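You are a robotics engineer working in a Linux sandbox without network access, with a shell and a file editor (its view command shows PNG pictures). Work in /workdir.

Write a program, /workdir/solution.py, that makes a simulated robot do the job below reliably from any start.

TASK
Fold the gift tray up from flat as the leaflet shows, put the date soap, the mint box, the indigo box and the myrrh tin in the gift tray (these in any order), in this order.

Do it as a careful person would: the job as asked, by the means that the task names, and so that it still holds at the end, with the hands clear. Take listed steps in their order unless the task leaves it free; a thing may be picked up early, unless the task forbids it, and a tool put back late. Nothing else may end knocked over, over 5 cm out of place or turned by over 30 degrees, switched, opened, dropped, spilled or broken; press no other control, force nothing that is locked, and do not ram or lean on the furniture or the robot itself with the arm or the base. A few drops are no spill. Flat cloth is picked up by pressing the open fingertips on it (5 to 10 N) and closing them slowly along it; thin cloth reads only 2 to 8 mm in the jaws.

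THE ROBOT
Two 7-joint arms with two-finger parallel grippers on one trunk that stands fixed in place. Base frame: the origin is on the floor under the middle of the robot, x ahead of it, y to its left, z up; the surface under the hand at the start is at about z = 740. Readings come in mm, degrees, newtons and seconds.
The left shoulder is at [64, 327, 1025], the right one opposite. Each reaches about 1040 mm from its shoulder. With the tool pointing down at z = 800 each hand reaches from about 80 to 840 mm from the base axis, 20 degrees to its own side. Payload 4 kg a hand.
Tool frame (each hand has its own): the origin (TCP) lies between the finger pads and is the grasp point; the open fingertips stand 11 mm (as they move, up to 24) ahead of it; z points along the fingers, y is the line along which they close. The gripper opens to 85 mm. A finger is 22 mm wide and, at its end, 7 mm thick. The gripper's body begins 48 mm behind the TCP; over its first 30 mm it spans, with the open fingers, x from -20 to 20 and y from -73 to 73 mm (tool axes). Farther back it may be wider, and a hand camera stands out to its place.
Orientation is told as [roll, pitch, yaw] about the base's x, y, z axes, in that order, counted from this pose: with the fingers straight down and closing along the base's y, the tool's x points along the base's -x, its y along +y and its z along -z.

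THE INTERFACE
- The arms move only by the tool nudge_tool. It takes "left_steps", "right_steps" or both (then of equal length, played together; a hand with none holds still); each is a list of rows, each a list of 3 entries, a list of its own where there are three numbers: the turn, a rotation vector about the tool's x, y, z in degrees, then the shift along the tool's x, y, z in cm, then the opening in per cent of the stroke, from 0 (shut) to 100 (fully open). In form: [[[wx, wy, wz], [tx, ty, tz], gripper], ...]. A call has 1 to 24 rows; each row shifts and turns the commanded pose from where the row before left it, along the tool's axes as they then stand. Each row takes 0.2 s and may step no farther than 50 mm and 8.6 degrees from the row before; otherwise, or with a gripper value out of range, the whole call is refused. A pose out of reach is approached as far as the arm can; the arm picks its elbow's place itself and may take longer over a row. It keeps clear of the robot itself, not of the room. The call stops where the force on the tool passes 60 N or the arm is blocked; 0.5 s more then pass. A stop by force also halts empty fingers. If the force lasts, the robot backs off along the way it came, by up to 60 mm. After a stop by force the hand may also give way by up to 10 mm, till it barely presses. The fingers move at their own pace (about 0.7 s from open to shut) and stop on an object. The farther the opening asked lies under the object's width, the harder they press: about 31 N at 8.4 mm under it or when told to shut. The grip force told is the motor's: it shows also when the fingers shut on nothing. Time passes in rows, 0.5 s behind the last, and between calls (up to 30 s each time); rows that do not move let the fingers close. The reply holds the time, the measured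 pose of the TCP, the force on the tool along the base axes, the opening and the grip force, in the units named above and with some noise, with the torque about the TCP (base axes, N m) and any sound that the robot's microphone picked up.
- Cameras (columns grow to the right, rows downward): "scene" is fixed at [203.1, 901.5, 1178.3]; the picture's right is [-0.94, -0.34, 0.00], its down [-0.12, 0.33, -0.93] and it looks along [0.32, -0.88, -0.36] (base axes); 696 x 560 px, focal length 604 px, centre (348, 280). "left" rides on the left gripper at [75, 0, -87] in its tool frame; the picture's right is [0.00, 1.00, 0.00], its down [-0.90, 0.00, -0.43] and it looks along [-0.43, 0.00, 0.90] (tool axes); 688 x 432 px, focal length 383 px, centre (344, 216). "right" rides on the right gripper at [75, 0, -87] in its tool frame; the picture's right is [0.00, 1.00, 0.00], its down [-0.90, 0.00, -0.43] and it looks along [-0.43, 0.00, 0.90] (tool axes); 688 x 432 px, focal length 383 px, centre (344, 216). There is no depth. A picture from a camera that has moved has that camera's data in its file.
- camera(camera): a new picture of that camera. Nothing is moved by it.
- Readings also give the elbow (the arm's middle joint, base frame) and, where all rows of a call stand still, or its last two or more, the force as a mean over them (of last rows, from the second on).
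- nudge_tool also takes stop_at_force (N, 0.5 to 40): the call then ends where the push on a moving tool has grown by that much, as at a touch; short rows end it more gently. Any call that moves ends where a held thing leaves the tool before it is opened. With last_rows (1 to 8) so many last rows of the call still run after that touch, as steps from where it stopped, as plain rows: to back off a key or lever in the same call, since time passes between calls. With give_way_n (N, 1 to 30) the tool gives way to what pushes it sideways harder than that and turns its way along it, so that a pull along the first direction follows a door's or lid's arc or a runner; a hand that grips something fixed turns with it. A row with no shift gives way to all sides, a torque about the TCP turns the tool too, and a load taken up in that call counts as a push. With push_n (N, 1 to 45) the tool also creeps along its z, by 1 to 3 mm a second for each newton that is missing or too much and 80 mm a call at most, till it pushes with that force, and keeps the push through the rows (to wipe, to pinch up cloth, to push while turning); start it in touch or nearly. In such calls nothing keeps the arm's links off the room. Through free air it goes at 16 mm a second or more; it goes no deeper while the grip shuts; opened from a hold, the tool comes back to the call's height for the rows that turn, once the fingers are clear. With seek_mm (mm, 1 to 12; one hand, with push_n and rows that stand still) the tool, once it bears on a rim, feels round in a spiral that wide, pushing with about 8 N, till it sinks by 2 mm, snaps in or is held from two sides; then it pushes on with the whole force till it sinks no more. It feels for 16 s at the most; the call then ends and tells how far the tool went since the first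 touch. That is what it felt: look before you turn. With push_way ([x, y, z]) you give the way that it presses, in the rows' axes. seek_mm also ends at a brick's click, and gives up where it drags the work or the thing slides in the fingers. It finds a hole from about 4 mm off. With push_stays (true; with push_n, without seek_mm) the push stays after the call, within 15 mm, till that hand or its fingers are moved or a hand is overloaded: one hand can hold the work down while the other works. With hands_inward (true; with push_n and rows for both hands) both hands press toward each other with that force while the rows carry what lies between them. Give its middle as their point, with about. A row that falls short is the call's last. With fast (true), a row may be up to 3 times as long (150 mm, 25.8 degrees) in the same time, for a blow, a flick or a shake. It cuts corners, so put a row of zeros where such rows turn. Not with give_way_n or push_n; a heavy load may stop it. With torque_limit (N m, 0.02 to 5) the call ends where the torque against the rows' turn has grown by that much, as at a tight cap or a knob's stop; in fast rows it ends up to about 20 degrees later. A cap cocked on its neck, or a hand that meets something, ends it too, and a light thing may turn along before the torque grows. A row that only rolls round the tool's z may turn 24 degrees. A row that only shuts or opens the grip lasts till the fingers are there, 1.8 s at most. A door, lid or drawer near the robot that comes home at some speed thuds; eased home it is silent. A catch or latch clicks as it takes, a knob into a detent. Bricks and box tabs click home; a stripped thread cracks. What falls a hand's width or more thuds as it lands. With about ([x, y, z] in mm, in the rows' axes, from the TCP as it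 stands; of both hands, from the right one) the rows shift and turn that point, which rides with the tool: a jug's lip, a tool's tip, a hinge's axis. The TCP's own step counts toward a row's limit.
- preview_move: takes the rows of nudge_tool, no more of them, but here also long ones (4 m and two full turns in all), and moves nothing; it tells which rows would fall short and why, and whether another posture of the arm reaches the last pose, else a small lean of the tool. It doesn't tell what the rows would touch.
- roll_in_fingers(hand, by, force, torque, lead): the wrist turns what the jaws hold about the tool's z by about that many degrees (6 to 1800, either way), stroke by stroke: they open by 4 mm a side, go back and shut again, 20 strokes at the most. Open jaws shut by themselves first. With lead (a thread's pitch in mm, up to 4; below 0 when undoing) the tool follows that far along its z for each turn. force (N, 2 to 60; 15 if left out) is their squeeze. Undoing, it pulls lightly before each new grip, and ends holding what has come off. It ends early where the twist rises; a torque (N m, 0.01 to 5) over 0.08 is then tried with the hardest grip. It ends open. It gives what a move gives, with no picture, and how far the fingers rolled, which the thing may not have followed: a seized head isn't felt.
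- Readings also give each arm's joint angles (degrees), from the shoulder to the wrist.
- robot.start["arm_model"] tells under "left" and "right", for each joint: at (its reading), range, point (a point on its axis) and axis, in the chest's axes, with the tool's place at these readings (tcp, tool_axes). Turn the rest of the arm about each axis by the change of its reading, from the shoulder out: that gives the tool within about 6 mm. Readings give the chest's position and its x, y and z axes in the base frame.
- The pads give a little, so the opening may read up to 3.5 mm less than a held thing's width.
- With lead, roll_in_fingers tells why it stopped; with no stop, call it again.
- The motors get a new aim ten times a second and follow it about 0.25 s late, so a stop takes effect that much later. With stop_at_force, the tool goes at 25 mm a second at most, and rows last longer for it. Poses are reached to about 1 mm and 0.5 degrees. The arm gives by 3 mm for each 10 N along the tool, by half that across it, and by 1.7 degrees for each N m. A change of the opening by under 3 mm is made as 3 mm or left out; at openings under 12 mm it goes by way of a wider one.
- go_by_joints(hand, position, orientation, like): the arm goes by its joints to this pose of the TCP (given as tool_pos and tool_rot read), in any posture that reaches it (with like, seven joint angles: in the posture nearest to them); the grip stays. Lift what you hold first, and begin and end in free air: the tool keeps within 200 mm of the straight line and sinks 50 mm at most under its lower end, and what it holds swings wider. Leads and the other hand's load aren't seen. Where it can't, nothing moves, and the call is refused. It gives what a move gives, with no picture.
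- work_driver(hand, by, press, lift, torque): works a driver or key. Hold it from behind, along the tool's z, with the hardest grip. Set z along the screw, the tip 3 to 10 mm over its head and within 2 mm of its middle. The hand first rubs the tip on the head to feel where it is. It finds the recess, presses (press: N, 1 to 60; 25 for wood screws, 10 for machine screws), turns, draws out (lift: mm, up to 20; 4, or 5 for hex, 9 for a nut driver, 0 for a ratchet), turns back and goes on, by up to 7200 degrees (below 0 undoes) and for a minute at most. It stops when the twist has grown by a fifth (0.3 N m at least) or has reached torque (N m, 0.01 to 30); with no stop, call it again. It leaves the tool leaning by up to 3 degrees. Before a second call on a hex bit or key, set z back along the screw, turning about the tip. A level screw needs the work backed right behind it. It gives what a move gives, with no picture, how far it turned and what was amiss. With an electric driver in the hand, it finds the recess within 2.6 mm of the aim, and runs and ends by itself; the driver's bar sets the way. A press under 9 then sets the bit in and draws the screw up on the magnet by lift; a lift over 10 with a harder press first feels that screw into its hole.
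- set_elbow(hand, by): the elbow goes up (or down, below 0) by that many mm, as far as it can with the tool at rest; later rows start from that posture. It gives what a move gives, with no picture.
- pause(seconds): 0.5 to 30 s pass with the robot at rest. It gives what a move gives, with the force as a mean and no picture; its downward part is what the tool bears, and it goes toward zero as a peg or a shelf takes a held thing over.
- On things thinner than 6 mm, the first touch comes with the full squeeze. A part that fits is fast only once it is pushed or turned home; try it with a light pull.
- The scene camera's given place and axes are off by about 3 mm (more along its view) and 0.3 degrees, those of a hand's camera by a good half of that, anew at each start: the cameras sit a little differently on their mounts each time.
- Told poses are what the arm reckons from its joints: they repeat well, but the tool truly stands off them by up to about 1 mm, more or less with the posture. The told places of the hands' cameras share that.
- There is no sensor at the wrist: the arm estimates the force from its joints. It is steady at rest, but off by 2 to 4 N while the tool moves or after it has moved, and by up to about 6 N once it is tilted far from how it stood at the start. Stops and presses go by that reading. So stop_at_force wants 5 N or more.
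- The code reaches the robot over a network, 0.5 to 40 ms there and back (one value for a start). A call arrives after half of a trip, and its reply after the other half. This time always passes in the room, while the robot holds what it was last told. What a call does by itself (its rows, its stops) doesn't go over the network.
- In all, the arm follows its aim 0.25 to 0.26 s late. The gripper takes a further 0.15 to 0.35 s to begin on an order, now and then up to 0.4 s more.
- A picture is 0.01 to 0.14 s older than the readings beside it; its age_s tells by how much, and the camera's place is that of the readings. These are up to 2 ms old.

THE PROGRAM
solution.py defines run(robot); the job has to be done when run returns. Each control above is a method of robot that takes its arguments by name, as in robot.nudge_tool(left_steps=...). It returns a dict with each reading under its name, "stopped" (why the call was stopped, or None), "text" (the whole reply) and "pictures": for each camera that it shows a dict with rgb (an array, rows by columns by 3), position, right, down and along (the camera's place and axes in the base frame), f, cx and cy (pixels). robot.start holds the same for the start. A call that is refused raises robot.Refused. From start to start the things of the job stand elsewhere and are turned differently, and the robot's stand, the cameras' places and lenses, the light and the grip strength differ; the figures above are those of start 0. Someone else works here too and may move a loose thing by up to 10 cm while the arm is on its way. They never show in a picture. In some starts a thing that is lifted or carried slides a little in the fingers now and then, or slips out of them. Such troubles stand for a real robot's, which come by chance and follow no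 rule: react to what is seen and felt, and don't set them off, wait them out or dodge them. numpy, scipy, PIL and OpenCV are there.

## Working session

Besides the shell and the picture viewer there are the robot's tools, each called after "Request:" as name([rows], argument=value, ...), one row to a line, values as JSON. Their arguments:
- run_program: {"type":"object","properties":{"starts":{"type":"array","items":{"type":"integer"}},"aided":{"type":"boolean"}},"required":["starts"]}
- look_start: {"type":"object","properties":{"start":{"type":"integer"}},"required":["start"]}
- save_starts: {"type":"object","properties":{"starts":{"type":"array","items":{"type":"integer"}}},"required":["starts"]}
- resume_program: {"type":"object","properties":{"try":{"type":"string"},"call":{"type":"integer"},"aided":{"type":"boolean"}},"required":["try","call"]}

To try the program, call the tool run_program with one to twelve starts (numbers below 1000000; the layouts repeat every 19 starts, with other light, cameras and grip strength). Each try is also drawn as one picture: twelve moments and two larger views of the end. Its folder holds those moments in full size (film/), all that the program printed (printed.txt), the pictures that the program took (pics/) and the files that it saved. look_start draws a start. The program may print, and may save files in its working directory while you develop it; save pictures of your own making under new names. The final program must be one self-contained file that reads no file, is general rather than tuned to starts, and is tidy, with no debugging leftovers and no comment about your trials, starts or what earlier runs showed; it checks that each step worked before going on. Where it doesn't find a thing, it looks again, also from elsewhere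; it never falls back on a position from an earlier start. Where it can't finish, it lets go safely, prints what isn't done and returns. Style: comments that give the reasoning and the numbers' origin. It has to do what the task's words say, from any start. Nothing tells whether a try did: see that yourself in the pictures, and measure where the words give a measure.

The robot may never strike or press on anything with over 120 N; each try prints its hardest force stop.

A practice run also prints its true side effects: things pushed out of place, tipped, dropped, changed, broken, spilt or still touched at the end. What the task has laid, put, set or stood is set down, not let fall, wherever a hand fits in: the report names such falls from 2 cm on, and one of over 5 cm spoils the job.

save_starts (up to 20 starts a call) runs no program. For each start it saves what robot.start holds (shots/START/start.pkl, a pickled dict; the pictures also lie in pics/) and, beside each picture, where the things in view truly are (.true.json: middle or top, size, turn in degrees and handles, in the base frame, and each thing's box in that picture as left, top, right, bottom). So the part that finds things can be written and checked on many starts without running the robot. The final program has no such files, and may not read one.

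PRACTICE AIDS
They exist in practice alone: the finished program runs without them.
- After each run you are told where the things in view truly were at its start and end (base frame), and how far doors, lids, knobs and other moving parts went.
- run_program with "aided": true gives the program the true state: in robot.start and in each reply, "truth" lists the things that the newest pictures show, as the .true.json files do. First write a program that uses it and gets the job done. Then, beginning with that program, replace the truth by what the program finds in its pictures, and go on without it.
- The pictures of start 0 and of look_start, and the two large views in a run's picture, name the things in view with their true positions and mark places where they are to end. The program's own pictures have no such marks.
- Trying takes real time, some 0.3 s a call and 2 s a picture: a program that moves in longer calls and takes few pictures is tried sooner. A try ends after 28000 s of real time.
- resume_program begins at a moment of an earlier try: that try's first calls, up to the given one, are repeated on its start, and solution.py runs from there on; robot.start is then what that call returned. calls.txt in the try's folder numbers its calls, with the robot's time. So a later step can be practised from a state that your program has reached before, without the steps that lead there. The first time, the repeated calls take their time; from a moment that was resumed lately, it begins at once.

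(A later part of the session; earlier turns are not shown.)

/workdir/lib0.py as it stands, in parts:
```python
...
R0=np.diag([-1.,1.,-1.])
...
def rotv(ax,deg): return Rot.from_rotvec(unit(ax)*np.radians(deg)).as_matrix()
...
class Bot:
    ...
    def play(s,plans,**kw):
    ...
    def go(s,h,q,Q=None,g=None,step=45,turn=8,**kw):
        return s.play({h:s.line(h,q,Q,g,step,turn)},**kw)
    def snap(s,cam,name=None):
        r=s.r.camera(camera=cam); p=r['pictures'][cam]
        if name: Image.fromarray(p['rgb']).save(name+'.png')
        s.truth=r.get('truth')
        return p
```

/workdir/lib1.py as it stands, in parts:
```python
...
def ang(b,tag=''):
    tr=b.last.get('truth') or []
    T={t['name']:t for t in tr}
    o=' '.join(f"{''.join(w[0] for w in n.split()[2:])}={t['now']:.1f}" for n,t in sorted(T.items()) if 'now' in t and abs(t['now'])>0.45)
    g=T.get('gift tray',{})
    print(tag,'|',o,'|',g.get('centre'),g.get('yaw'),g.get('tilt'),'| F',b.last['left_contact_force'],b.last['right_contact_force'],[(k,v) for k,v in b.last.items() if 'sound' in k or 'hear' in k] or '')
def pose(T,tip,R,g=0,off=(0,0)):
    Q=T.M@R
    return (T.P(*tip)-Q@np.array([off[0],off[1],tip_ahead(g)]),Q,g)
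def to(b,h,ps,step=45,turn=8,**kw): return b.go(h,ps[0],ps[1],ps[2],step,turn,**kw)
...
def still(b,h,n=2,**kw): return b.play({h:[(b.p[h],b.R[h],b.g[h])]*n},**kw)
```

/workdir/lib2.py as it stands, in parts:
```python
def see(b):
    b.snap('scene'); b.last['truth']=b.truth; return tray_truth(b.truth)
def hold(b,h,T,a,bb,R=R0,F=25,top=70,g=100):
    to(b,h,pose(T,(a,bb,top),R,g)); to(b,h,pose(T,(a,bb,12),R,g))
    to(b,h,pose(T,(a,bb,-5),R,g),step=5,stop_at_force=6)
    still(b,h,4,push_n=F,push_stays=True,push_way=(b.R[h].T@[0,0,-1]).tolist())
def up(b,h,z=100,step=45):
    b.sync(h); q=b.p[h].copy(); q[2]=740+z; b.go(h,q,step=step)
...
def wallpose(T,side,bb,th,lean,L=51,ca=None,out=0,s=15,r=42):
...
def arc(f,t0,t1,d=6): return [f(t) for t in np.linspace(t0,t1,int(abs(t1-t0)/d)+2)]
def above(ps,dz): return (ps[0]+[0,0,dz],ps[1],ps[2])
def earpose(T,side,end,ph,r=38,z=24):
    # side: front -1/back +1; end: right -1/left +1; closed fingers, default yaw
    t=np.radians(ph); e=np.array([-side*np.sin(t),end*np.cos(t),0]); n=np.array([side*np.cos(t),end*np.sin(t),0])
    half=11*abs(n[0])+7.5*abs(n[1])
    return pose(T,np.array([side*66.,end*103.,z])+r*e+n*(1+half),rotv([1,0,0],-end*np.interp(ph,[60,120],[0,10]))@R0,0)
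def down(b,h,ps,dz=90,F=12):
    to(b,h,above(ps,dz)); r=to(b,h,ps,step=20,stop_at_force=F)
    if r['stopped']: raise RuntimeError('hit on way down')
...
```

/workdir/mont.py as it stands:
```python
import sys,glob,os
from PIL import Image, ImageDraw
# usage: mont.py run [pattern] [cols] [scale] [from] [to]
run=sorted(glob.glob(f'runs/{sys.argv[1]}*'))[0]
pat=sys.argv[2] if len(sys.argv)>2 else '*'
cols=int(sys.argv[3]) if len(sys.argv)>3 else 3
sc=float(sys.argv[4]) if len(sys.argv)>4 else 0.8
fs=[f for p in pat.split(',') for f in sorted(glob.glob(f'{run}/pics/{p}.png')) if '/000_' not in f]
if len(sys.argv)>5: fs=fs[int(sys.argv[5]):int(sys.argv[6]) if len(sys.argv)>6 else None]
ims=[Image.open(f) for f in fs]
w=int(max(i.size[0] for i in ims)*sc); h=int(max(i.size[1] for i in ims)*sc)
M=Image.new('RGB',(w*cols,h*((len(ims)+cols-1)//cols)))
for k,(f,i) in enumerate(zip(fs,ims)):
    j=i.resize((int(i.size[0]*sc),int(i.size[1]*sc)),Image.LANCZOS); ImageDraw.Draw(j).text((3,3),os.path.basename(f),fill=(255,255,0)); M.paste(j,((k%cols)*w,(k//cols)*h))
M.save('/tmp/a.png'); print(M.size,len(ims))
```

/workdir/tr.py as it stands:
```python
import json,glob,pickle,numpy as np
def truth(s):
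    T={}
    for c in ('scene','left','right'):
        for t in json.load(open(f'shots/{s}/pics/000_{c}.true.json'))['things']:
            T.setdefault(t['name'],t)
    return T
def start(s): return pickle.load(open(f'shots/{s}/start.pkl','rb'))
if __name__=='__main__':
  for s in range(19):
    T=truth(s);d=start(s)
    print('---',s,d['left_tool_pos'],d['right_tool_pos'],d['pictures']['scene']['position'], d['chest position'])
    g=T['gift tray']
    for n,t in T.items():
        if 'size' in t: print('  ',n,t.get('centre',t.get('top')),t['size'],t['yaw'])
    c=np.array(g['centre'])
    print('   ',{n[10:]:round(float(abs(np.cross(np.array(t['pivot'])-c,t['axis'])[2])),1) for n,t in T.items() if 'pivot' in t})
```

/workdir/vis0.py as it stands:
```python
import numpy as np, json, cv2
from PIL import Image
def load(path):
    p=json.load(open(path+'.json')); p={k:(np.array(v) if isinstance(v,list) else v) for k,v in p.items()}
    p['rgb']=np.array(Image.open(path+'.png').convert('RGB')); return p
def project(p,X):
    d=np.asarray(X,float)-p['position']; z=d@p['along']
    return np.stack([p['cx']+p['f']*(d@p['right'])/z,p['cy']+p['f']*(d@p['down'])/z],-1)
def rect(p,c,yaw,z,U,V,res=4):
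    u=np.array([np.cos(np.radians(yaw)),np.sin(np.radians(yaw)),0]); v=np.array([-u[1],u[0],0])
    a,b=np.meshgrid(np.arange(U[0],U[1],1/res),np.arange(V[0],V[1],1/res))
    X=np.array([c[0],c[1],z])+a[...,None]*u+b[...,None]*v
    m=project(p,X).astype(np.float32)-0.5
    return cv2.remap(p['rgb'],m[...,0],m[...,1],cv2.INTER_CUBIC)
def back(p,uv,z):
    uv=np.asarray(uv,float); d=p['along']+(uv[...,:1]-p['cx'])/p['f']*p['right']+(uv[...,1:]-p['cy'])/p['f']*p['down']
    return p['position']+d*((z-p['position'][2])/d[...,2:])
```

Request:
resume_program(try="025_start0", call=150, aided=true)

```text
start 0: the program ran to its end; ended at 263 s after 34 calls; force stops 2, the hardest at 74 N; side effects: gift tray right inner is still touched; picture: runs/026_start0/film.png
truly, at the start (base frame, mm): gift tray middle [586.0, 111.0, 741.0], turned -82.0 degrees; date soap middle [629.0, 391.0, 757.0], turned 117.0 degrees; gift tray inside top [590.0, 111.0, 742.0], turned -82.0 degrees; mint box middle [400.0, 361.0, 762.0], turned -174.0 degrees; indigo box middle [532.0, -167.0, 755.0], turned 102.0 degrees; myrrh tin middle [519.0, -281.0, 756.0], turned -143.0 degrees; gift tray right front ear middle [515.0, -33.0, 741.0], turned to 0.0 degrees (shut 90.0, open 0.0); gift tray right inner wall middle [612.0, -76.0, 741.0], turned to 0.0 degrees (shut 90.0, open 0.0); gift tray right wall top middle [608.0, -48.0, 741.0], turned to 0.0 degrees (shut 90.0, open 0.0); gift tray right outer wall middle [604.0, -20.0, 741.0], turned to 0.0 degrees (shut 90.0, open 0.0); gift tray left front ear middle [478.0, 230.0, 741.0], turned to 0.0 degrees (shut 90.0, open 0.0); gift tray left inner wall middle [560.0, 297.0, 741.0], turned to 0.0 degrees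 (shut 90.0, open 0.0); gift tray left wall top middle [564.0, 270.0, 741.0], turned to 0.0 degrees (shut 90.0, open 0.0); gift tray right back ear middle [694.0, -8.0, 741.0], turned to 0.0 degrees (shut 90.0, open 0.0); gift tray left outer wall middle [568.0, 241.0, 741.0], turned to 0.0 degrees (shut 90.0, open 0.0); gift tray front wall middle [495.0, 98.0, 741.0], turned to 0.0 degrees (shut 90.0, open 0.0)
truly, at the end (base frame, mm): gift tray middle [395.0, 103.0, 741.0], turned -88.0 degrees; date soap middle [629.0, 391.0, 757.0], turned 117.0 degrees; gift tray inside top [399.0, 104.0, 742.0], turned -88.0 degrees; mint box middle [400.0, 361.0, 762.0], turned -174.0 degrees; indigo box middle [532.0, -167.0, 755.0], turned 102.0 degrees; myrrh tin middle [519.0, -281.0, 756.0], turned -143.0 degrees; gift tray right inner wall middle [400.0, -14.0, 812.0], turned to 58.1 degrees (shut 90.0, open 0.0); gift tray right wall top middle [400.0, -28.0, 789.0], turned to 4.0 degrees (shut 90.0, open 0.0); gift tray right back ear middle [444.0, -3.0, 773.0], turned to 80.1 degrees (shut 90.0, open 0.0); gift tray right outer wall middle [400.0, -15.0, 764.0], turned to 61.8 degrees (shut 90.0, open 0.0); gift tray right front ear middle [354.0, -7.0, 773.0], turned to 80.1 degrees (shut 90.0, open 0.0); gift tray left front ear middle [345.0, 212.0, 772.0], turned to 76.3 degrees (shut 90.0, open 0.0); gift tray left back ear middle [435.0, 216.0, 772.0], turned to 75.5 degrees (shut 90.0, open 0.0); gift tray front wall middle [322.0, 100.0, 766.0], turned to 74.1 degrees (shut 90.0, open 0.0); gift tray back wall middle [468.0, 107.0, 766.0], turned to 74.1 degrees (shut 90.0, open 0.0); gift tray left outer wall middle [389.0, 235.0, 741.0], turned to 0.0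 degrees (shut 90.0, open 0.0)
truly, parts that move: gift tray right front ear turns from 90 (shut) to 0 (open) degrees: 0 at the start, 0 to 120.1 on the way, 80.1 at the end; gift tray right inner wall turns from 90 (shut) to 0 (open) degrees: 0 at the start, 0 to 106.6 on the way, 58.1 at the end; gift tray right wall top turns from 90 (shut) to 0 (open) degrees: 0 at the start, 0 to 14.8 on the way, 4 at the end; gift tray right outer wall turns from 90 (shut) to 0 (open) degrees: 0 at the start, 0 to 98.2 on the way, 61.8 at the end; gift tray left front ear turns from 90 (shut) to 0 (open) degrees: 0 at the start, 0 to 76.5 on the way, 76.3 at the end; gift tray left inner wall turns from 90 (shut) to 0 (open) degrees: 0 at the start, 0 to 0 on the way, -0 at the end; gift tray left wall top turns from 90 (shut) to 0 (open) degrees: 0 at the start, 0 to 0 on the way, -0 at the end; gift tray right back ear turns from 90 (shut) to 0 (open) degrees: 0 at the start, 0 to 120.1 on the way, 80.1 at the end
.0 | [393.0, 97.0, 741.0] -88.0 0 | F [-3.0, 2.5, 26.5] [-4.3, 5.4, 24.9] 
C215 | bw=75.4 fw=75.4 lbe=75.5 lfe=76.3 rbe=104.9 rfe=104.7 riw=80.9 row=94.0 rwt=7.4 | [393.0, 97.0, 741.0] -88.0 0 | F [-3.7, 2.0, 25.7] [-1.9, -8.6, 7.7] 
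C230 | bw=76.0 fw=76.0 lbe=75.5 lfe=76.3 rbe=107.7 rfe=107.4 riw=80.6 row=94.6 rwt=8.4 | [393.0, 97.0, 741.0] -88.0 0 | F [-3.5, 2.0, 25.8] [-0.7, -4.8, 6.1] 
C245 | bw=76.3 fw=76.3 lbe=75.5 lfe=76.3 rbe=116.3 rfe=116.2 riw=79.7 row=96.6 rwt=8.2 | [393.0, 97.0, 741.0] -88.0 0 | F [-3.4, 1.5, 25.3] [-1.1, -3.1, 5.9] 
STOP stopped in row 1 (right hand): the force on the tool passed its limit at 66 N (the readings are from after the stop); the commanded pose is now the measured one
w 12 12.3 4.0 ["right joints allow a turn about the tool's z of: [360.0, -90.0]", 'stops so far: 1, the hardest at 66 N', 'stopped in row 1 (right hand): the force on the tool passed its limit at 66 N (the readings are from after the stop); the commanded pose is now the measured one'] | bw=76.4 fw=76.4 lbe=75.5 lfe=76.3 rbe=117.0 rfe=117.0 riw=78.4 row=96.8 rwt=9.4 | [394.0, 101.0, 741.0] -88.0 0 | F [-0.1, 1.3, 3.4] [-0.6, -3.0, 9.3] 
STOP stopped in row 1 (right hand): the force on the tool passed its limit at 74 N (the readings are from after the stop); the commanded pose is now the measured one
w 7 7.2 0.0 ["right joints allow a turn about the tool's z of: [360.0, -90.0]", 'stops so far: 2, the hardest at 74 N', 'stopped in row 1 (right hand): the force on the tool passed its limit at 74 N (the readings are from after the stop); the commanded pose is now the measured one'] | bw=76.6 fw=76.6 lbe=75.5 lfe=76.3 rbe=108.9 rfe=108.9 riw=74.3 row=94.6 rwt=10.3 | [394.0, 103.0, 741.0] -88.0 0 | F [0.3, 0.7, 0.1] [-1.7, -2.3, 7.8] 
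shut 0.0 ["right joints allow a turn about the tool's z of: [360.0, -90.0]", 'stops so far: 2, the hardest at 74 N'] | bw=75.2 fw=75.2 lbe=75.5 lfe=76.3 rbe=120.1 rfe=120.1 riw=72.5 row=98.2 rwt=9.5 | [395.0, 103.0, 741.0] -88.0 0 | F [0.9, 0.9, 1.0] [-2.1, -1.7, 5.9] 
open | bw=74.1 fw=74.1 lbe=75.5 lfe=76.3 rbe=106.9 rfe=106.9 riw=73.8 row=94.9 rwt=8.5 | [395.0, 103.0, 741.0] -88.0 0 | F [0.4, 0.8, 0.9] [-1.1, -0.8, 1.5] 
off | bw=74.1 fw=74.1 lbe=75.5 lfe=76.3 rbe=80.5 rfe=80.5 riw=58.1 row=62.9 rwt=3.9 | [395.0, 103.0, 741.0] -88.0 0 | F [0.2, 0.7, 1.5] [-1.1, 0.8, 0.2] 
end | bw=74.1 fw=74.1 lbe=75.5 lfe=76.3 rbe=80.1 rfe=80.1 riw=58.1 row=61.8 rwt=4.0 | [395.0, 103.0, 741.0] -88.0 0 | F [0.5, 2.3, -2.6] [-1.4, -3.0, 1.2]
```

```bash
cd /workdir; head -10 runs/026*/printed.txt; python mont.py 026 '*right' 3 0.75
```

```text
start | bw=73.3 fw=72.3 lbe=75.5 lfe=76.3 rbe=76.4 rfe=76.4 riw=53.4 row=34.3 rwt=1.4 | [393.0, 97.0, 741.0] -88.0 0 | F [0.6, -1.0, -1.2] [-0.1, -1.3, -0.2] 
B50 | bw=73.3 fw=72.3 lbe=75.5 lfe=76.3 rbe=76.4 rfe=76.4 riw=56.5 row=53.0 rwt=1.4 | [393.0, 97.0, 741.0] -88.0 0 | F [-3.1, 2.3, 24.1] [-0.1, -2.2, 0.2] 
B65 | bw=72.5 fw=72.3 lbe=75.5 lfe=76.3 rbe=80.5 rfe=80.4 riw=70.4 row=64.8 rwt=3.6 | [393.0, 97.0, 741.0] -88.0 0 | F [-3.0, 2.6, 24.1] [-1.5, -2.1, 1.4] 
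B78 | bw=72.5 fw=72.3 lbe=75.5 lfe=76.3 rbe=86.0 rfe=86.0 riw=72.5 row=79.6 rwt=4.1 | [393.0, 97.0, 741.0] -88.0 0 | F [-3.1, 2.5, 24.0] [-0.1, -2.9, 1.8] 
B88 | bw=72.5 fw=72.3 lbe=75.5 lfe=76.3 rbe=90.8 rfe=91.3 riw=77.7 row=86.2 rwt=4.5 | [393.0, 97.0, 741.0] -88.0 0 | F [-3.0, 2.3, 24.0] [-1.3, -2.6, 2.3] 
C185 | bw=73.5 fw=73.4 lbe=75.5 lfe=76.3 rbe=100.7 rfe=101.3 riw=80.8 row=92.6 rwt=2.5 | [393.0, 97.0, 741.0] -88.0 0 | F [-2.8, 2.1, 23.8] [-0.8, 1.5, 11.7] 
C200 | bw=74.6 fw=74.6 lbe=75.5 lfe=76.3 rbe=103.7 rfe=104.2 riw=82.6 row=94.1 rwt=4.0 | [393.0, 97.0, 741.0] -88.0 0 | F [-3.0, 2.5, 26.5] [-4.3, 5.4, 24.9] 
C215 | bw=75.4 fw=75.4 lbe=75.5 lfe=76.3 rbe=104.9 rfe=104.7 riw=80.9 row=94.0 rwt=7.4 | [393.0, 97.0, 741.0] -88.0 0 | F [-3.7, 2.0, 25.7] [-1.9, -8.6, 7.7] 
C230 | bw=76.0 fw=76.0 lbe=75.5 lfe=76.3 rbe=107.7 rfe=107.4 riw=80.6 row=94.6 rwt=8.4 | [393.0, 97.0, 741.0] -88.0 0 | F [-3.5, 2.0, 25.8] [-0.7, -4.8, 6.1] 
C245 | bw=76.3 fw=76.3 lbe=75.5 lfe=76.3 rbe=116.3 rfe=116.2 riw=79.7 row=96.6 rwt=8.2 | [393.0, 97.0, 741.0] -88.0 0 | F [-3.4, 1.5, 25.3] [-1.1, -3.1, 5.9] 
(1548, 1296) 10
```

View /tmp/a.png

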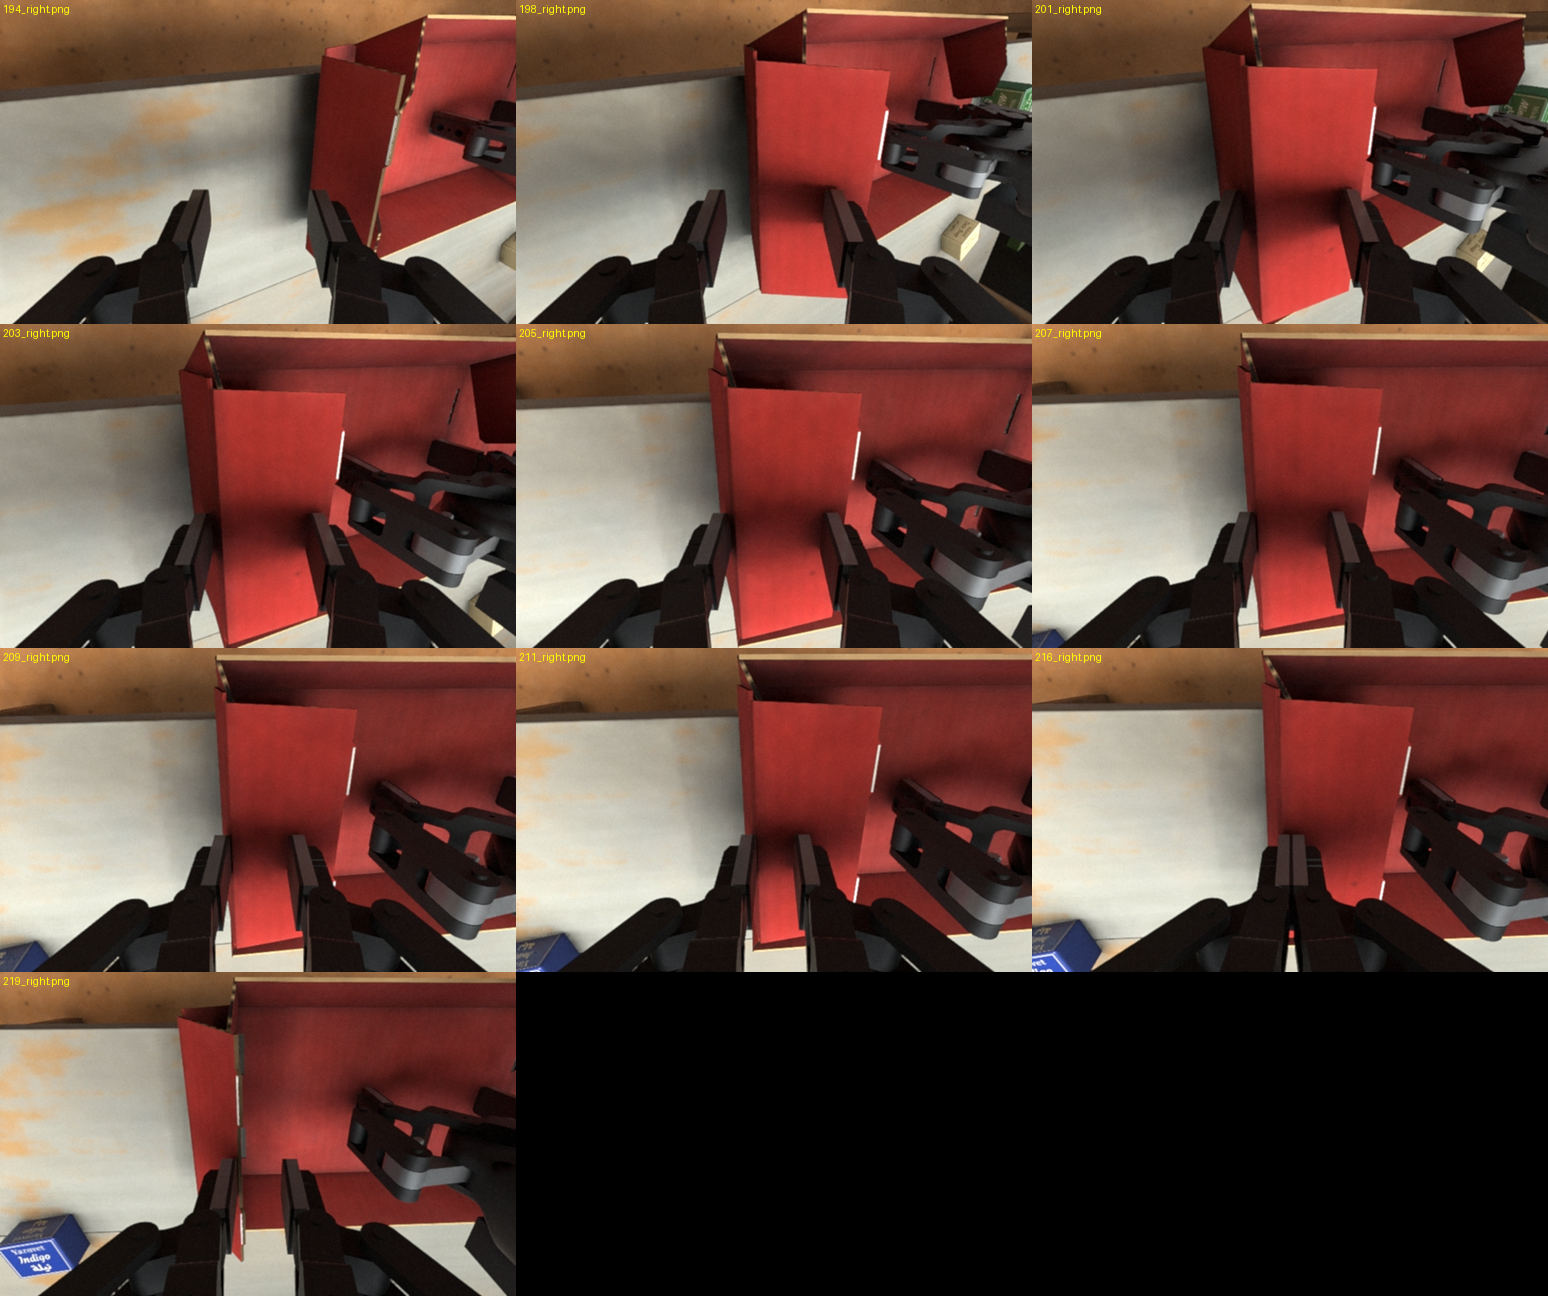

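```bash
cd /workdir; grep -h "dragged" runs/*/printed.txt | head -8; grep -h -E "^(fw|bw|  back)" runs/01[3-7]*/printed.txt | cut -c1-170 | head -40; python - <<'EOF'
import numpy as np, json
from vis0 import *
import tr
import inspect
print(inspect.getsource(rect)); print(inspect.getsource(load))
EOF
```

```text
dragged |  | [463.0, 94.0, 741.0] -86.0 0 | F [5.8, 0.0, 11.7] [-0.9, 0.6, 1.3] 
dragged |  | [449.0, 95.0, 741.0] -87.0 0 | F [5.4, 0.1, 8.9] [1.6, -1.2, 1.2] 
dragged |  | [447.0, 93.0, 741.0] -86.0 0 | F [6.2, -0.3, 12.9] [-0.5, 0.4, 1.3] 
dragged |  | [447.0, 94.0, 741.0] -86.0 0 | F [5.5, 1.0, 11.7] [0.0, 0.5, 0.3] 
dragged | bw=71.8 fw=72.6 lbe=77.5 lfe=76.5 rbe=76.5 rfe=76.4 | [388.0, 98.0, 741.0] -87.0 0 | F [0.4, 0.2, -1.3] [6.3, 0.7, 15.5] 
  back 0 |  | [463.0, 94.0, 741.0] -87.0 0 | F [-3.5, 3.2, 24.3] [-22.7, -5.8, 14.4] 
  back 0 |  | [463.0, 94.0, 741.0] -87.0 0 | F [-3.1, 2.4, 24.4] [-0.4, -9.1, 44.6] 
  back 0 |  | [463.0, 94.0, 741.0] -87.0 0 | F [-2.9, 2.3, 24.4] [-2.7, -6.5, 43.5] 
  back 20 |  | [463.0, 94.0, 741.0] -87.0 0 | F [-3.5, 2.2, 25.1] [1.4, 1.5, 8.3] 
  back 40 |  | [463.0, 94.0, 741.0] -87.0 0 | F [-3.2, 2.1, 24.9] [0.5, -0.6, 2.0] 
  back 60 |  | [463.0, 94.0, 741.0] -87.0 0 | F [-3.1, 2.0, 24.8] [1.3, -0.4, 1.6] 
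  back 0 | fw=4.0 | [449.0, 94.0, 741.0] -87.0 0 | F [-3.1, 1.3, 24.8] [-2.0, -0.5, 1.3] 
  back 0 | fw=17.8 | [449.0, 94.0, 741.0] -87.0 0 | F [-2.8, 1.2, 24.6] [-0.3, 0.2, 1.8] 
  back 0 | fw=29.2 | [449.0, 94.0, 741.0] -87.0 0 | F [-2.4, 1.1, 24.1] [-1.3, -0.9, 2.2] 
  back 20 | fw=46.0 | [449.0, 94.0, 741.0] -87.0 0 | F [-2.2, 0.9, 24.2] [-0.5, 0.9, 1.9] 
  back 40 | fw=57.3 | [449.0, 94.0, 741.0] -87.0 0 | F [-2.2, 0.8, 24.2] [0.2, 1.4, -0.2] 
  back 60 | fw=68.6 | [449.0, 94.0, 741.0] -87.0 0 | F [-1.9, 0.7, 24.1] [-0.3, -0.5, 2.8] 
fw 150 | bw=14.8 fw=146.1 lfe=-18.2 rfe=-18.2 | [448.0, 93.0, 741.0] -87.0 0 | F [-3.1, 3.0, 25.4] [-4.7, -1.4, 7.5] 
  back | bw=14.8 fw=77.3 lfe=-4.9 rfe=-4.9 | [448.0, 93.0, 741.0] -87.0 0 | F [-3.1, 3.0, 25.1] [-1.1, 0.4, 1.4] 
fw 165 | bw=14.8 fw=160.4 lfe=-66.6 rfe=-66.6 | [448.0, 93.0, 741.0] -87.0 0 | F [-3.0, 2.9, 25.3] [-2.2, -2.8, 6.7] 
  back | bw=14.8 fw=87.0 lfe=-32.2 rfe=-32.2 | [448.0, 93.0, 741.0] -87.0 0 | F [-2.9, 3.0, 25.4] [-0.1, -1.3, -0.2] 
bw | bw=152.1 fw=87.0 lbe=-34.0 lfe=-32.2 rbe=-34.0 rfe=-32.2 | [448.0, 93.0, 741.0] -87.0 0 | F [-3.9, 3.2, 23.8] [3.3, -0.2, 10.8] 
  back | bw=81.7 fw=87.0 lbe=-14.8 lfe=-32.1 rbe=-14.8 | [448.0, 93.0, 741.0] -87.0 0 | F [-3.9, 3.1, 23.9] [-0.6, -1.4, 1.0] 
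fw | bw=21.1 fw=145.4 lfe=-16.4 rfe=-16.4 | [448.0, 94.0, 741.0] -86.0 0 | F [-1.7, 1.5, 25.5] [-4.9, -1.1, 7.4] 
  back | bw=21.1 fw=76.9 lfe=-2.9 rfe=-2.9 | [448.0, 94.0, 741.0] -86.0 0 | F [-1.8, 1.6, 25.8] [0.5, -1.1, 1.6] 
bw | bw=145.2 fw=76.9 lbe=-15.1 lfe=-2.9 rbe=-15.1 rfe=-2.9 | [447.0, 94.0, 741.0] -86.0 0 | F [-4.0, 1.4, 25.6] [3.5, -0.7, 6.6] 
  back | bw=76.6 fw=76.9 lbe=-2.2 lfe=-2.9 rbe=-2.2 | [447.0, 94.0, 741.0] -86.0 0 | F [-4.1, 1.4, 25.6] [0.9, -0.7, 0.6] 
  back | bw=76.5 fw=63.9 lbe=-2.2 lfe=-2.9 rbe=-2.2 rfe=78.0 rwt=1.1 | [453.0, 95.0, 741.0] -85.0 0 | F [0.4, 2.8, 24.9] [5.6, 1.4, 12.2] 
  back | bw=69.6 fw=63.9 lbe=-2.1 lfe=-2.9 rbe=75.4 rfe=77.3 rwt=1.1 | [450.0, 95.0, 741.0] -86.0 0 | F [-0.6, 2.7, 24.6] [-5.7, 0.5, 8.5] 
def rect(p,c,yaw,z,U,V,res=4):
    u=np.array([np.cos(np.radians(yaw)),np.sin(np.radians(yaw)),0]); v=np.array([-u[1],u[0],0])
    a,b=np.meshgrid(np.arange(U[0],U[1],1/res),np.arange(V[0],V[1],1/res))
    X=np.array([c[0],c[1],z])+a[...,None]*u+b[...,None]*v
    m=project(p,X).astype(np.float32)-0.5
    return cv2.remap(p['rgb'],m[...,0],m[...,1],cv2.INTER_CUBIC)

def load(path):
    p=json.load(open(path+'.json')); p={k:(np.array(v) if isinstance(v,list) else v) for k,v in p.items()}
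    p['rgb']=np.array(Image.open(path+'.png').convert('RGB')); return p
```

```bash
cd /workdir; cat > exp.py <<'EOF'
def run(robot):
    b=Bot(robot); b.g['right']=0; b.g['left']=100; T=see(b); ang(b,'start'); h='right'
    hold(b,'left',T,30,45,top=90)
    f=lambda th,out=0: wallpose(T,-1,-55,th,20,out=out)
    down(b,'right',f(60,12),70); to(b,'right',f(60),step=6)
    b.play({'right':arc(f,60,150)}); ang(b,'150'); b.last=robot.pause(seconds=25); ang(b,'paused')
    b.play({'right':arc(f,150,60,8)}); b.snap('right'); b.last['truth']=b.truth; ang(b,'  back')
    def g(th):
        t=np.radians(th); e=np.array([-np.cos(t),0,np.sin(t)]); n=np.array([-np.sin(t),0,-np.cos(t)])
        return pose(T,np.array([-66,-30,1.])+42*e+n,R0,0,(-11,0))
    for top in (160,168,175):
        b.play({'right':arc(f,60,140)}); b.play({'right':arc(g,140,top,4)},stop_at_force=30); still(b,h,3); b.snap('scene'); b.last['truth']=b.truth; ang(b,f'{top}'); b.snap('right')
        b.play({'right':arc(g,top,140)+arc(f,140,65,8)}); b.snap('scene'); b.last['truth']=b.truth; ang(b,'  back')
    up(b,'right',120); up(b,'left',120); see(b); ang(b,'end')
EOF
cat lib0.py lib1.py lib2.py exp.py > solution.py
```

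```text
(no output)
```

Request:
resume_program(try="017_start0", call=51, aided=true)

```text
start 0: the program ran to its end; ended at 162 s after 36 calls; force stops 0; side effects: none; picture: runs/027_start0/film.png
truly, at the start (base frame, mm): gift tray middle [586.0, 111.0, 741.0], turned -82.0 degrees; date soap middle [629.0, 391.0, 757.0], turned 117.0 degrees; gift tray inside top [590.0, 111.0, 742.0], turned -82.0 degrees; mint box middle [400.0, 361.0, 762.0], turned -174.0 degrees; indigo box middle [532.0, -167.0, 755.0], turned 102.0 degrees; myrrh tin middle [519.0, -281.0, 756.0], turned -143.0 degrees; gift tray right front ear middle [515.0, -33.0, 741.0], turned to 0.0 degrees (shut 90.0, open 0.0); gift tray right inner wall middle [612.0, -76.0, 741.0], turned to 0.0 degrees (shut 90.0, open 0.0); gift tray right wall top middle [608.0, -48.0, 741.0], turned to 0.0 degrees (shut 90.0, open 0.0); gift tray right outer wall middle [604.0, -20.0, 741.0], turned to 0.0 degrees (shut 90.0, open 0.0); gift tray left front ear middle [478.0, 230.0, 741.0], turned to 0.0 degrees (shut 90.0, open 0.0); gift tray left inner wall middle [560.0, 297.0, 741.0], turned to 0.0 degrees (shut 90.0, open 0.0); gift tray left wall top middle [564.0, 270.0, 741.0], turned to 0.0 degrees (shut 90.0, open 0.0); gift tray right back ear middle [694.0, -8.0, 741.0], turned to 0.0 degrees (shut 90.0, open 0.0); gift tray left outer wall middle [568.0, 241.0, 741.0], turned to 0.0 degrees (shut 90.0, open 0.0); gift tray front wall middle [495.0, 98.0, 741.0], turned to 0.0 degrees (shut 90.0, open 0.0)
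truly, at the end (base frame, mm): gift tray middle [449.0, 93.0, 741.0], turned -86.0 degrees; date soap middle [629.0, 391.0, 757.0], turned 117.0 degrees; gift tray inside top [452.0, 94.0, 742.0], turned -86.0 degrees; mint box middle [400.0, 361.0, 762.0], turned -174.0 degrees; indigo box middle [532.0, -167.0, 755.0], turned 102.0 degrees; myrrh tin middle [519.0, -281.0, 756.0], turned -143.0 degrees; gift tray back wall middle [520.0, 98.0, 766.0], turned to 76.6 degrees (shut 90.0, open 0.0); gift tray front wall middle [386.0, 90.0, 767.0], turned to 96.4 degrees (shut 90.0, open 0.0); gift tray right front ear middle [374.0, -37.0, 768.0], turned to -41.1 degrees (shut 90.0, open 0.0); gift tray left back ear middle [513.0, 230.0, 765.0], turned to -2.1 degrees (shut 90.0, open 0.0); gift tray left outer wall middle [440.0, 225.0, 741.0], turned to 0.0 degrees (shut 90.0, open 0.0); gift tray left front ear middle [359.0, 214.0, 768.0], turned to -41.1 degrees (shut 90.0, open 0.0); gift tray left wall top middle [439.0, 253.0, 741.0], turned to -0.0 degrees (shut 90.0, open 0.0); gift tray right outer wall middle [457.0, -38.0, 741.0], turned to 0.0 degrees (shut 90.0, open 0.0); gift tray left inner wall middle [437.0, 281.0, 741.0], turned to -0.0 degrees (shut 90.0, open 0.0); gift tray right wall top middle [458.0, -66.0, 741.0], turned to -0.0 degrees (shut 90.0, open 0.0)
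truly, parts that move: gift tray right front ear turns from 90 (shut) to 0 (open) degrees: 0 at the start, -78.1 to 0 on the way, -41.1 at the end; gift tray right inner wall turns from 90 (shut) to 0 (open) degrees: 0 at the start, 0 to 0 on the way, -0 at the end; gift tray right wall top turns from 90 (shut) to 0 (open) degrees: 0 at the start, 0 to 0 on the way, -0 at the end; gift tray right outer wall turns from 90 (shut) to 0 (open) degrees: 0 at the start, 0 to 0 on the way, 0 at the end; gift tray left front ear turns from 90 (shut) to 0 (open) degrees: 0 at the start, -78.1 to 0 on the way, -41.1 at the end; gift tray left inner wall turns from 90 (shut) to 0 (open) degrees: 0 at the start, 0 to 0 on the way, -0 at the end; gift tray left wall top turns from 90 (shut) to 0 (open) degrees: 0 at the start, 0 to 0 on the way, -0 at the end; gift tray right back ear turns from 90 (shut) to 0 (open) degrees: 0 at the start, -2.2 to 0 on the way, -2.1 at the end
start | bw=76.6 fw=76.9 lbe=-2.2 lfe=-2.9 rbe=-2.2 | [447.0, 94.0, 741.0] -86.0 0 | F [-0.8, -0.8, 7.9] [1.0, -1.9, 0.1] 
150 | bw=76.6 fw=146.2 lbe=-2.2 lfe=-15.3 rbe=-2.2 | [448.0, 94.0, 741.0] -86.0 0 | F [-5.1, 2.7, 25.0] [-4.8, -2.1, 6.8] 
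paused | bw=76.6 fw=147.5 lbe=-2.1 lfe=-23.9 rbe=-2.1 | [448.0, 94.0, 741.0] -86.0 0 | F [-3.9, 2.1, 24.4] [-3.1, -1.7, 5.7] 
  back | bw=76.6 fw=88.1 lbe=-2.1 lfe=-10.9 rfe=-10.9 | [448.0, 94.0, 741.0] -86.0 0 | F [-4.0, 2.1, 24.5] [0.5, -0.5, 2.7] 
160 | bw=76.6 fw=154.7 lbe=-2.1 lfe=-45.5 rfe=-45.5 | [448.0, 94.0, 741.0] -86.0 0 | F [-3.7, 4.4, 23.8] [-5.5, -7.5, 8.0] 
  back | bw=76.6 fw=90.9 lbe=-2.1 lfe=-25.6 rfe=-25.6 | [448.0, 94.0, 741.0] -86.0 0 | F [-2.6, 0.8, 23.8] [0.2, -0.6, 3.2] 
168 | bw=76.6 fw=164.3 lbe=-2.1 lfe=-78.0 rfe=-78.0 | [448.0, 94.0, 741.0] -86.0 0 | F [-2.0, 4.3, 22.5] [-9.2, -6.4, 15.0] 
SHORT right 7.1 [62.4, 38.3, 0.3, 114.0, 44.6, 24.3, 81.5] ["right joints allow a turn about the tool's z of: [220.0, -110.0]"]
  back | bw=76.6 fw=95.5 lbe=-2.1 lfe=-39.5 rfe=-39.5 | [448.0, 93.0, 741.0] -86.0 0 | F [-2.6, 2.7, 24.8] [0.2, -0.3, 1.6] 
SHORT right 7.1 [32.3, 47.8, -24.1, 91.0, 24.6, 47.9, 117.4] ["right joints allow a turn about the tool's z of: [360.0, -80.0]"]
175 | bw=76.6 fw=161.7 lbe=-2.1 lfe=-76.0 rfe=-76.0 | [449.0, 93.0, 741.0] -86.0 0 | F [-2.2, 8.4, 25.7] [-4.3, -5.9, 6.3] 
  back | bw=76.6 fw=96.4 lbe=-2.1 lfe=-41.1 rfe=-41.1 | [449.0, 93.0, 741.0] -86.0 0 | F [-1.6, 3.0, 25.3] [1.7, -1.0, 1.2] 
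SHORT left 12.0 [160.2, -63.6, 97.3, 102.6, 65.1, 78.1, 97.6] ["left joints allow a turn about the tool's z of: [80.0, -300.0]"]
end | bw=76.6 fw=96.4 lbe=-2.1 lfe=-41.1 rfe=-41.1 | [449.0, 93.0, 741.0] -86.0 0 | F [1.6, -1.0, -0.4] [-0.9, -0.1, 0.5]
```

```bash
cd /workdir; cat >> lib2.py <<'EOF'
def look(b,tag,cam='scene'):
    b.snap(cam); b.last['truth']=b.truth; ang(b,tag)
def dwell(b,s):
    while s>0: b.last=b.r.pause(seconds=min(s,30)); s-=30
def tiltpose(T,end,th,wall=88,g=0,z=18,u=45):
    # pinch on the back wall, tray turned by th about the end crease
    Rt=rotv([1,0,0],-end*th); c=np.array([0,end*105.7,0.])
    a=66+z/np.tan(np.radians(wall))
    tip=c+Rt@(np.array([a,end*(105.7-u),z])-c)
    return pose(T,tip,Rt@rotv([0,0,1],end*90)@R0,g)
def start_end(b,h,T,end,top=50):
    q=tiltpose(T,end,0); q=(q[0],q[1],45)
    down(b,h,q,75); b.snap(h); b.go(h,b.p[h],g=0); still(b,h,2); ang(b,f"pinch {b.last[h+'_opening']} {b.last[h+'_grip_force']}")
    f=lambda th: tiltpose(T,end,th)
    b.play({h:arc(f,0,25,5)}); look(b,'tilt 25'); b.play({h:arc(f,25,top,5)}); look(b,'tilt top'); print(b.last[h+'_joint angles'],b.last[h+'_ft_torque'])
    dwell(b,10); b.play({h:arc(f,top,0,5)}); look(b,'down')
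    b.go(h,b.p[h],g=45); up(b,h,110); look(b,'off')
EOF
cat > exp.py <<'EOF'
def run(robot):
    b=Bot(robot); b.g['right']=0; b.g['left']=100; T=see(b); ang(b,'start'); h='right'
    hold(b,'left',T,30,45,top=90)
    f=lambda th,out=0: wallpose(T,-1,-55,th,20,out=out)
    down(b,'right',f(60,12),70); to(b,'right',f(60),step=6)
    for s in (10,20,30,60):
        b.play({'right':arc(f,60,143)}); dwell(b,s); look(b,f'dwelt {s}')
        b.play({'right':arc(f,143,60,8)}); look(b,'  back')
    up(b,'right',120); up(b,'left',20); T=see(b)
    hold(b,'left',T,-25,45,top=20)
    f=lambda th,out=0: wallpose(T,1,-55,th,12,out=out)
    down(b,'right',f(60,12),80); to(b,'right',f(60),step=6)
    b.play({'right':arc(f,60,154)}); dwell(b,40); look(b,'bw')
    b.play({'right':arc(f,154,65,8)}); look(b,'  back')
    up(b,'right',120); up(b,'left',20); T=see(b)
    hold(b,'left',T,0,45,top=20); end=-1
    for side in (-1,1):
        f=lambda ph: earpose(T,side,end,ph)
        down(b,h,f(-55),100)
        b.play({h:arc(f,-55,150,10)}); dwell(b,10); look(b,'ear 150')
        b.play({h:arc(f,150,55,10)}); look(b,'  back'); up(b,h,110)
    up(b,'left',150); b.go('left',b.p['left']+[0,250,50]); T=see(b)
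    to(b,h,above(tiltpose(T,end,0,g=45),120)); print(b.last[h+'_joint angles'])
    start_end(b,h,T,end)
EOF
cat lib0.py lib1.py lib2.py exp.py > solution.py
```

```text
(no output)
```

Request:
resume_program(try="017_start0", call=51, aided=true)

```text
start 0: the program ran to its end; ended at 392 s after 87 calls; force stops 0; side effects: none; picture: runs/028_start0/film.png
truly, at the start (base frame, mm): gift tray middle [586.0, 111.0, 741.0], turned -82.0 degrees; date soap middle [629.0, 391.0, 757.0], turned 117.0 degrees; gift tray inside top [590.0, 111.0, 742.0], turned -82.0 degrees; mint box middle [400.0, 361.0, 762.0], turned -174.0 degrees; indigo box middle [532.0, -167.0, 755.0], turned 102.0 degrees; myrrh tin middle [519.0, -281.0, 756.0], turned -143.0 degrees; gift tray right front ear middle [515.0, -33.0, 741.0], turned to 0.0 degrees (shut 90.0, open 0.0); gift tray right inner wall middle [612.0, -76.0, 741.0], turned to 0.0 degrees (shut 90.0, open 0.0); gift tray right wall top middle [608.0, -48.0, 741.0], turned to 0.0 degrees (shut 90.0, open 0.0); gift tray right outer wall middle [604.0, -20.0, 741.0], turned to 0.0 degrees (shut 90.0, open 0.0); gift tray left front ear middle [478.0, 230.0, 741.0], turned to 0.0 degrees (shut 90.0, open 0.0); gift tray left inner wall middle [560.0, 297.0, 741.0], turned to 0.0 degrees (shut 90.0, open 0.0); gift tray left wall top middle [564.0, 270.0, 741.0], turned to 0.0 degrees (shut 90.0, open 0.0); gift tray right back ear middle [694.0, -8.0, 741.0], turned to 0.0 degrees (shut 90.0, open 0.0); gift tray left outer wall middle [568.0, 241.0, 741.0], turned to 0.0 degrees (shut 90.0, open 0.0); gift tray front wall middle [495.0, 98.0, 741.0], turned to 0.0 degrees (shut 90.0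, open 0.0)
truly, at the end (base frame, mm): gift tray middle [444.0, 91.0, 741.0], turned -86.0 degrees; date soap middle [629.0, 391.0, 757.0], turned 117.0 degrees; gift tray inside top [448.0, 91.0, 742.0], turned -86.0 degrees; mint box middle [400.0, 361.0, 762.0], turned -174.0 degrees; indigo box middle [532.0, -167.0, 755.0], turned 102.0 degrees; myrrh tin middle [519.0, -281.0, 756.0], turned -143.0 degrees; gift tray right back ear middle [491.0, -13.0, 768.0], turned to 84.0 degrees (shut 90.0, open 0.0); gift tray back wall middle [513.0, 95.0, 767.0], turned to 84.7 degrees (shut 90.0, open 0.0); gift tray right outer wall middle [453.0, -39.0, 751.0], turned to 21.9 degrees (shut 90.0, open 0.0); gift tray right front ear middle [409.0, -19.0, 771.0], turned to 83.3 degrees (shut 90.0, open 0.0); gift tray right wall top middle [455.0, -65.0, 761.0], turned to 1.2 degrees (shut 90.0, open 0.0); gift tray right inner wall middle [456.0, -91.0, 772.0], turned to 0.1 degrees (shut 90.0, open 0.0); gift tray front wall middle [374.0, 86.0, 767.0], turned to 79.3 degrees (shut 90.0, open 0.0); gift tray left back ear middle [505.0, 228.0, 765.0], turned to -2.3 degrees (shut 90.0, open 0.0); gift tray left inner wall middle [432.0, 279.0, 741.0], turned to -0.0 degrees (shut 90.0, open 0.0); gift tray left outer wall middle [436.0, 222.0, 741.0], turned to 0.1 degrees (shut 90.0, open 0.0)
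truly, parts that move: gift tray right front ear turns from 90 (shut) to 0 (open) degrees: 0 at the start, -8.4 to 142.5 on the way, 83.3 at the end; gift tray right inner wall turns from 90 (shut) to 0 (open) degrees: 0 at the start, 0 to 0.1 on the way, 0.1 at the end; gift tray right wall top turns from 90 (shut) to 0 (open) degrees: 0 at the start, 0 to 1.2 on the way, 1.2 at the end; gift tray right outer wall turns from 90 (shut) to 0 (open) degrees: 0 at the start, 0 to 49.9 on the way, 21.9 at the end; gift tray left front ear turns from 90 (shut) to 0 (open) degrees: 0 at the start, -8.4 to 0 on the way, -2.9 at the end; gift tray left inner wall turns from 90 (shut) to 0 (open) degrees: 0 at the start, 0 to 0 on the way, -0 at the end; gift tray left wall top turns from 90 (shut) to 0 (open) degrees: 0 at the start, 0 to 0 on the way, -0 at the end; gift tray right back ear turns from 90 (shut) to 0 (open) degrees: 0 at the start, -11.4 to 142.4 on the way, 84 at the end
about the tool's z of: [80.0, -280.0]"]
SHORT left 12.5 [163.0, -69.5, 104.8, 115.4, 76.3, 68.4, 82.7] ["left joints allow a turn about the tool's z of: [90.0, -270.0]"]
SHORT left 10.7 [163.1, -70.2, 105.4, 115.3, 77.0, 68.1, 82.6] ["left joints allow a turn about the tool's z of: [90.0, -270.0]"]
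bw | bw=143.0 fw=82.4 lbe=-11.4 lfe=-2.9 rbe=-11.4 | [442.0, 92.0, 741.0] -86.0 0 | F [-3.7, 2.3, 24.7] [3.6, -1.4, 5.4] 
  back | bw=84.4 fw=82.4 lbe=-2.3 lfe=-2.9 rbe=-2.3 | [442.0, 92.0, 741.0] -86.0 0 | F [-3.8, 2.3, 25.1] [-1.4, -1.1, 0.8] 
SHORT left 7.5 [163.3, -70.2, 105.5, 115.5, 77.5, 68.1, 82.2] ["left joints allow a turn about the tool's z of: [90.0, -270.0]"]
SHORT left 10.5 [162.7, -70.1, 104.7, 111.9, 75.6, 69.7, 86.4] ["left joints allow a turn about the tool's z of: [90.0, -280.0]"]
SHORT left 10.2 [162.9, -70.9, 105.4, 112.1, 76.8, 69.1, 85.9] ["left joints allow a turn about the tool's z of: [90.0, -280.0]"]
ear 150 | bw=84.3 fw=80.0 lbe=-2.3 lfe=-2.9 rbe=-2.3 rfe=142.3 | [443.0, 92.0, 741.0] -86.0 0 | F [-4.1, 2.9, 24.0] [1.3, -1.3, 1.6] 
  back | bw=84.3 fw=79.3 lbe=-2.3 lfe=-2.9 rbe=-2.3 rfe=84.4 | [443.0, 92.0, 741.0] -86.0 0 | F [-4.2, 3.0, 24.0] [-0.1, 0.0, 0.8] 
ear 150 | bw=81.1 fw=79.3 lbe=-2.3 lfe=-2.9 rbe=141.8 rfe=84.4 | [443.0, 92.0, 741.0] -86.0 0 | F [-3.6, 2.3, 23.6] [-1.5, -2.2, 1.1] 
  back | bw=80.5 fw=79.3 lbe=-2.3 lfe=-2.9 rbe=84.0 rfe=84.4 | [443.0, 92.0, 741.0] -86.0 0 | F [-3.5, 2.4, 23.6] [-0.6, -0.6, 1.3] 
SHORT left 11.6 [159.4, -60.1, 93.0, 106.3, 61.3, 79.3, 93.9] ["left joints allow a turn about the tool's z of: [90.0, -300.0]"]
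SHORT left 12.5 [120.4, -61.2, 79.1, 109.4, 59.0, 89.9, 123.5] ["left joints allow a turn about the tool's z of: [60.0, -360.0]"]
[33.5, 44.6, -10.8, 67.7, 8.2, 68.6, 50.0]
pinch 2.1 24.6 | bw=89.9 fw=79.3 lbe=-2.3 rbe=84.0 rfe=84.3 | [443.0, 91.0, 741.0] -86.0 0 | F [-0.2, -0.6, -1.0] [0.6, 0.1, 1.5] 
tilt 25 | bw=89.5 fw=79.3 lbe=-2.3 rbe=84.3 rfe=83.8 row=24.5 | [445.0, 81.0, 786.0] -86.0 25 | F [-0.3, -0.4, -1.2] [-0.5, 1.1, 0.7] 
tilt top | bw=89.8 fw=79.3 lfe=-2.9 rbe=87.6 rfe=83.3 row=49.8 | [447.0, 53.0, 822.0] -86.0 50 | F [-0.3, -0.5, -1.1] [-2.2, -0.5, 3.9] 
[-20.6, 67.6, -52.7, 98.5, -5.8, 24.3, 93.9] [-0.28, 0.1, -0.18]
down | bw=89.8 fw=79.3 lbe=-2.3 rbe=84.5 rfe=83.3 row=21.9 | [444.0, 91.0, 741.0] -86.0 0 | F [-0.6, -0.5, -1.1] [-0.7, -1.8, 5.2] 
off | bw=84.7 fw=79.3 lbe=-2.3 rbe=84.0 rfe=83.3 row=21.9 | [444.0, 91.0, 741.0] -86.0 0 | F [-0.5, -0.6, -1.2] [0.4, 1.1, 0.1]
```

```bash
cd /workdir; grep -v SHORT runs/028*/printed.txt | head -12 | cut -c1-150; tail -3 runs/028*/calls.txt
```

```text
start | bw=76.6 fw=76.9 lbe=-2.2 lfe=-2.9 rbe=-2.2 | [447.0, 94.0, 741.0] -86.0 0 | F [-0.8, -0.8, 7.9] [1.0, -1.9, 0.1] 
dwelt 10 | bw=76.6 fw=141.3 lbe=-2.2 lfe=-8.4 rbe=-2.2 rfe=-8.4 | [448.0, 94.0, 741.0] -86.0 0 | F [-4.7, 2.3, 24.8] [-3.6, -0.7, 4.7] 
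  back | bw=76.6 fw=82.5 lbe=-2.1 lfe=-2.8 rfe=-2.8 | [448.0, 94.0, 741.0] -86.0 0 | F [-4.6, 2.3, 24.9] [1.8, -0.3, 1.2] 
dwelt 20 | bw=76.6 fw=141.3 lbe=-2.1 lfe=-8.3 rbe=-2.1 rfe=-8.3 | [448.0, 94.0, 741.0] -86.0 0 | F [-3.7, 2.0, 24.3] [-4.0, -1.1, 5.5] 
  back | bw=76.6 fw=82.6 lbe=-2.1 lfe=-3.2 rfe=-3.2 | [448.0, 94.0, 741.0] -86.0 0 | F [-3.7, 1.9, 24.5] [0.0, -0.3, 2.6] 
dwelt 30 | bw=76.6 fw=141.0 lbe=-2.1 lfe=-8.1 rbe=-2.1 rfe=-8.1 | [449.0, 93.0, 741.0] -86.0 0 | F [-2.7, 1.6, 24.0] [-2.1, -1.5, 2.6] 
  back | bw=76.6 fw=82.6 lbe=-2.1 lfe=-3.1 rfe=-3.1 | [449.0, 93.0, 741.0] -86.0 0 | F [-2.6, 1.5, 24.0] [0.7, 0.4, 1.0] 
dwelt 60 | bw=76.6 fw=141.1 lbe=-2.1 lfe=-8.1 rbe=-2.1 rfe=-8.1 | [449.0, 93.0, 741.0] -86.0 0 | F [-1.4, 0.7, 23.4] [-2.6, -1.9, 3.2] 
  back | bw=76.6 fw=82.6 lbe=-2.1 lfe=-2.9 rfe=-2.9 | [449.0, 93.0, 741.0] -86.0 0 | F [-1.2, 0.8, 25.8] [-1.0, 0.3, 2.0] 
bw | bw=143.0 fw=82.4 lbe=-11.4 lfe=-2.9 rbe=-11.4 | [442.0, 92.0, 741.0] -86.0 0 | F [-3.7, 2.3, 24.7] [3.6, -1.4, 5.4] 
  back | bw=84.4 fw=82.4 lbe=-2.3 lfe=-2.9 rbe=-2.3 | [442.0, 92.0, 741.0] -86.0 0 | F [-3.8, 2.3, 25.1] [-1.4, -1.1, 0.8] 
ear 150 | bw=84.3 fw=80.0 lbe=-2.3 lfe=-2.9 rbe=-2.3 rfe=142.3 | [443.0, 92.0, 741.0] -86.0 0 | F [-4.1, 2.9, 24.0] [1.3, -1.3, 1.6] 
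136 391.5 s nudge_tool
137 392.5 s nudge_tool
138 392.5 s camera
```

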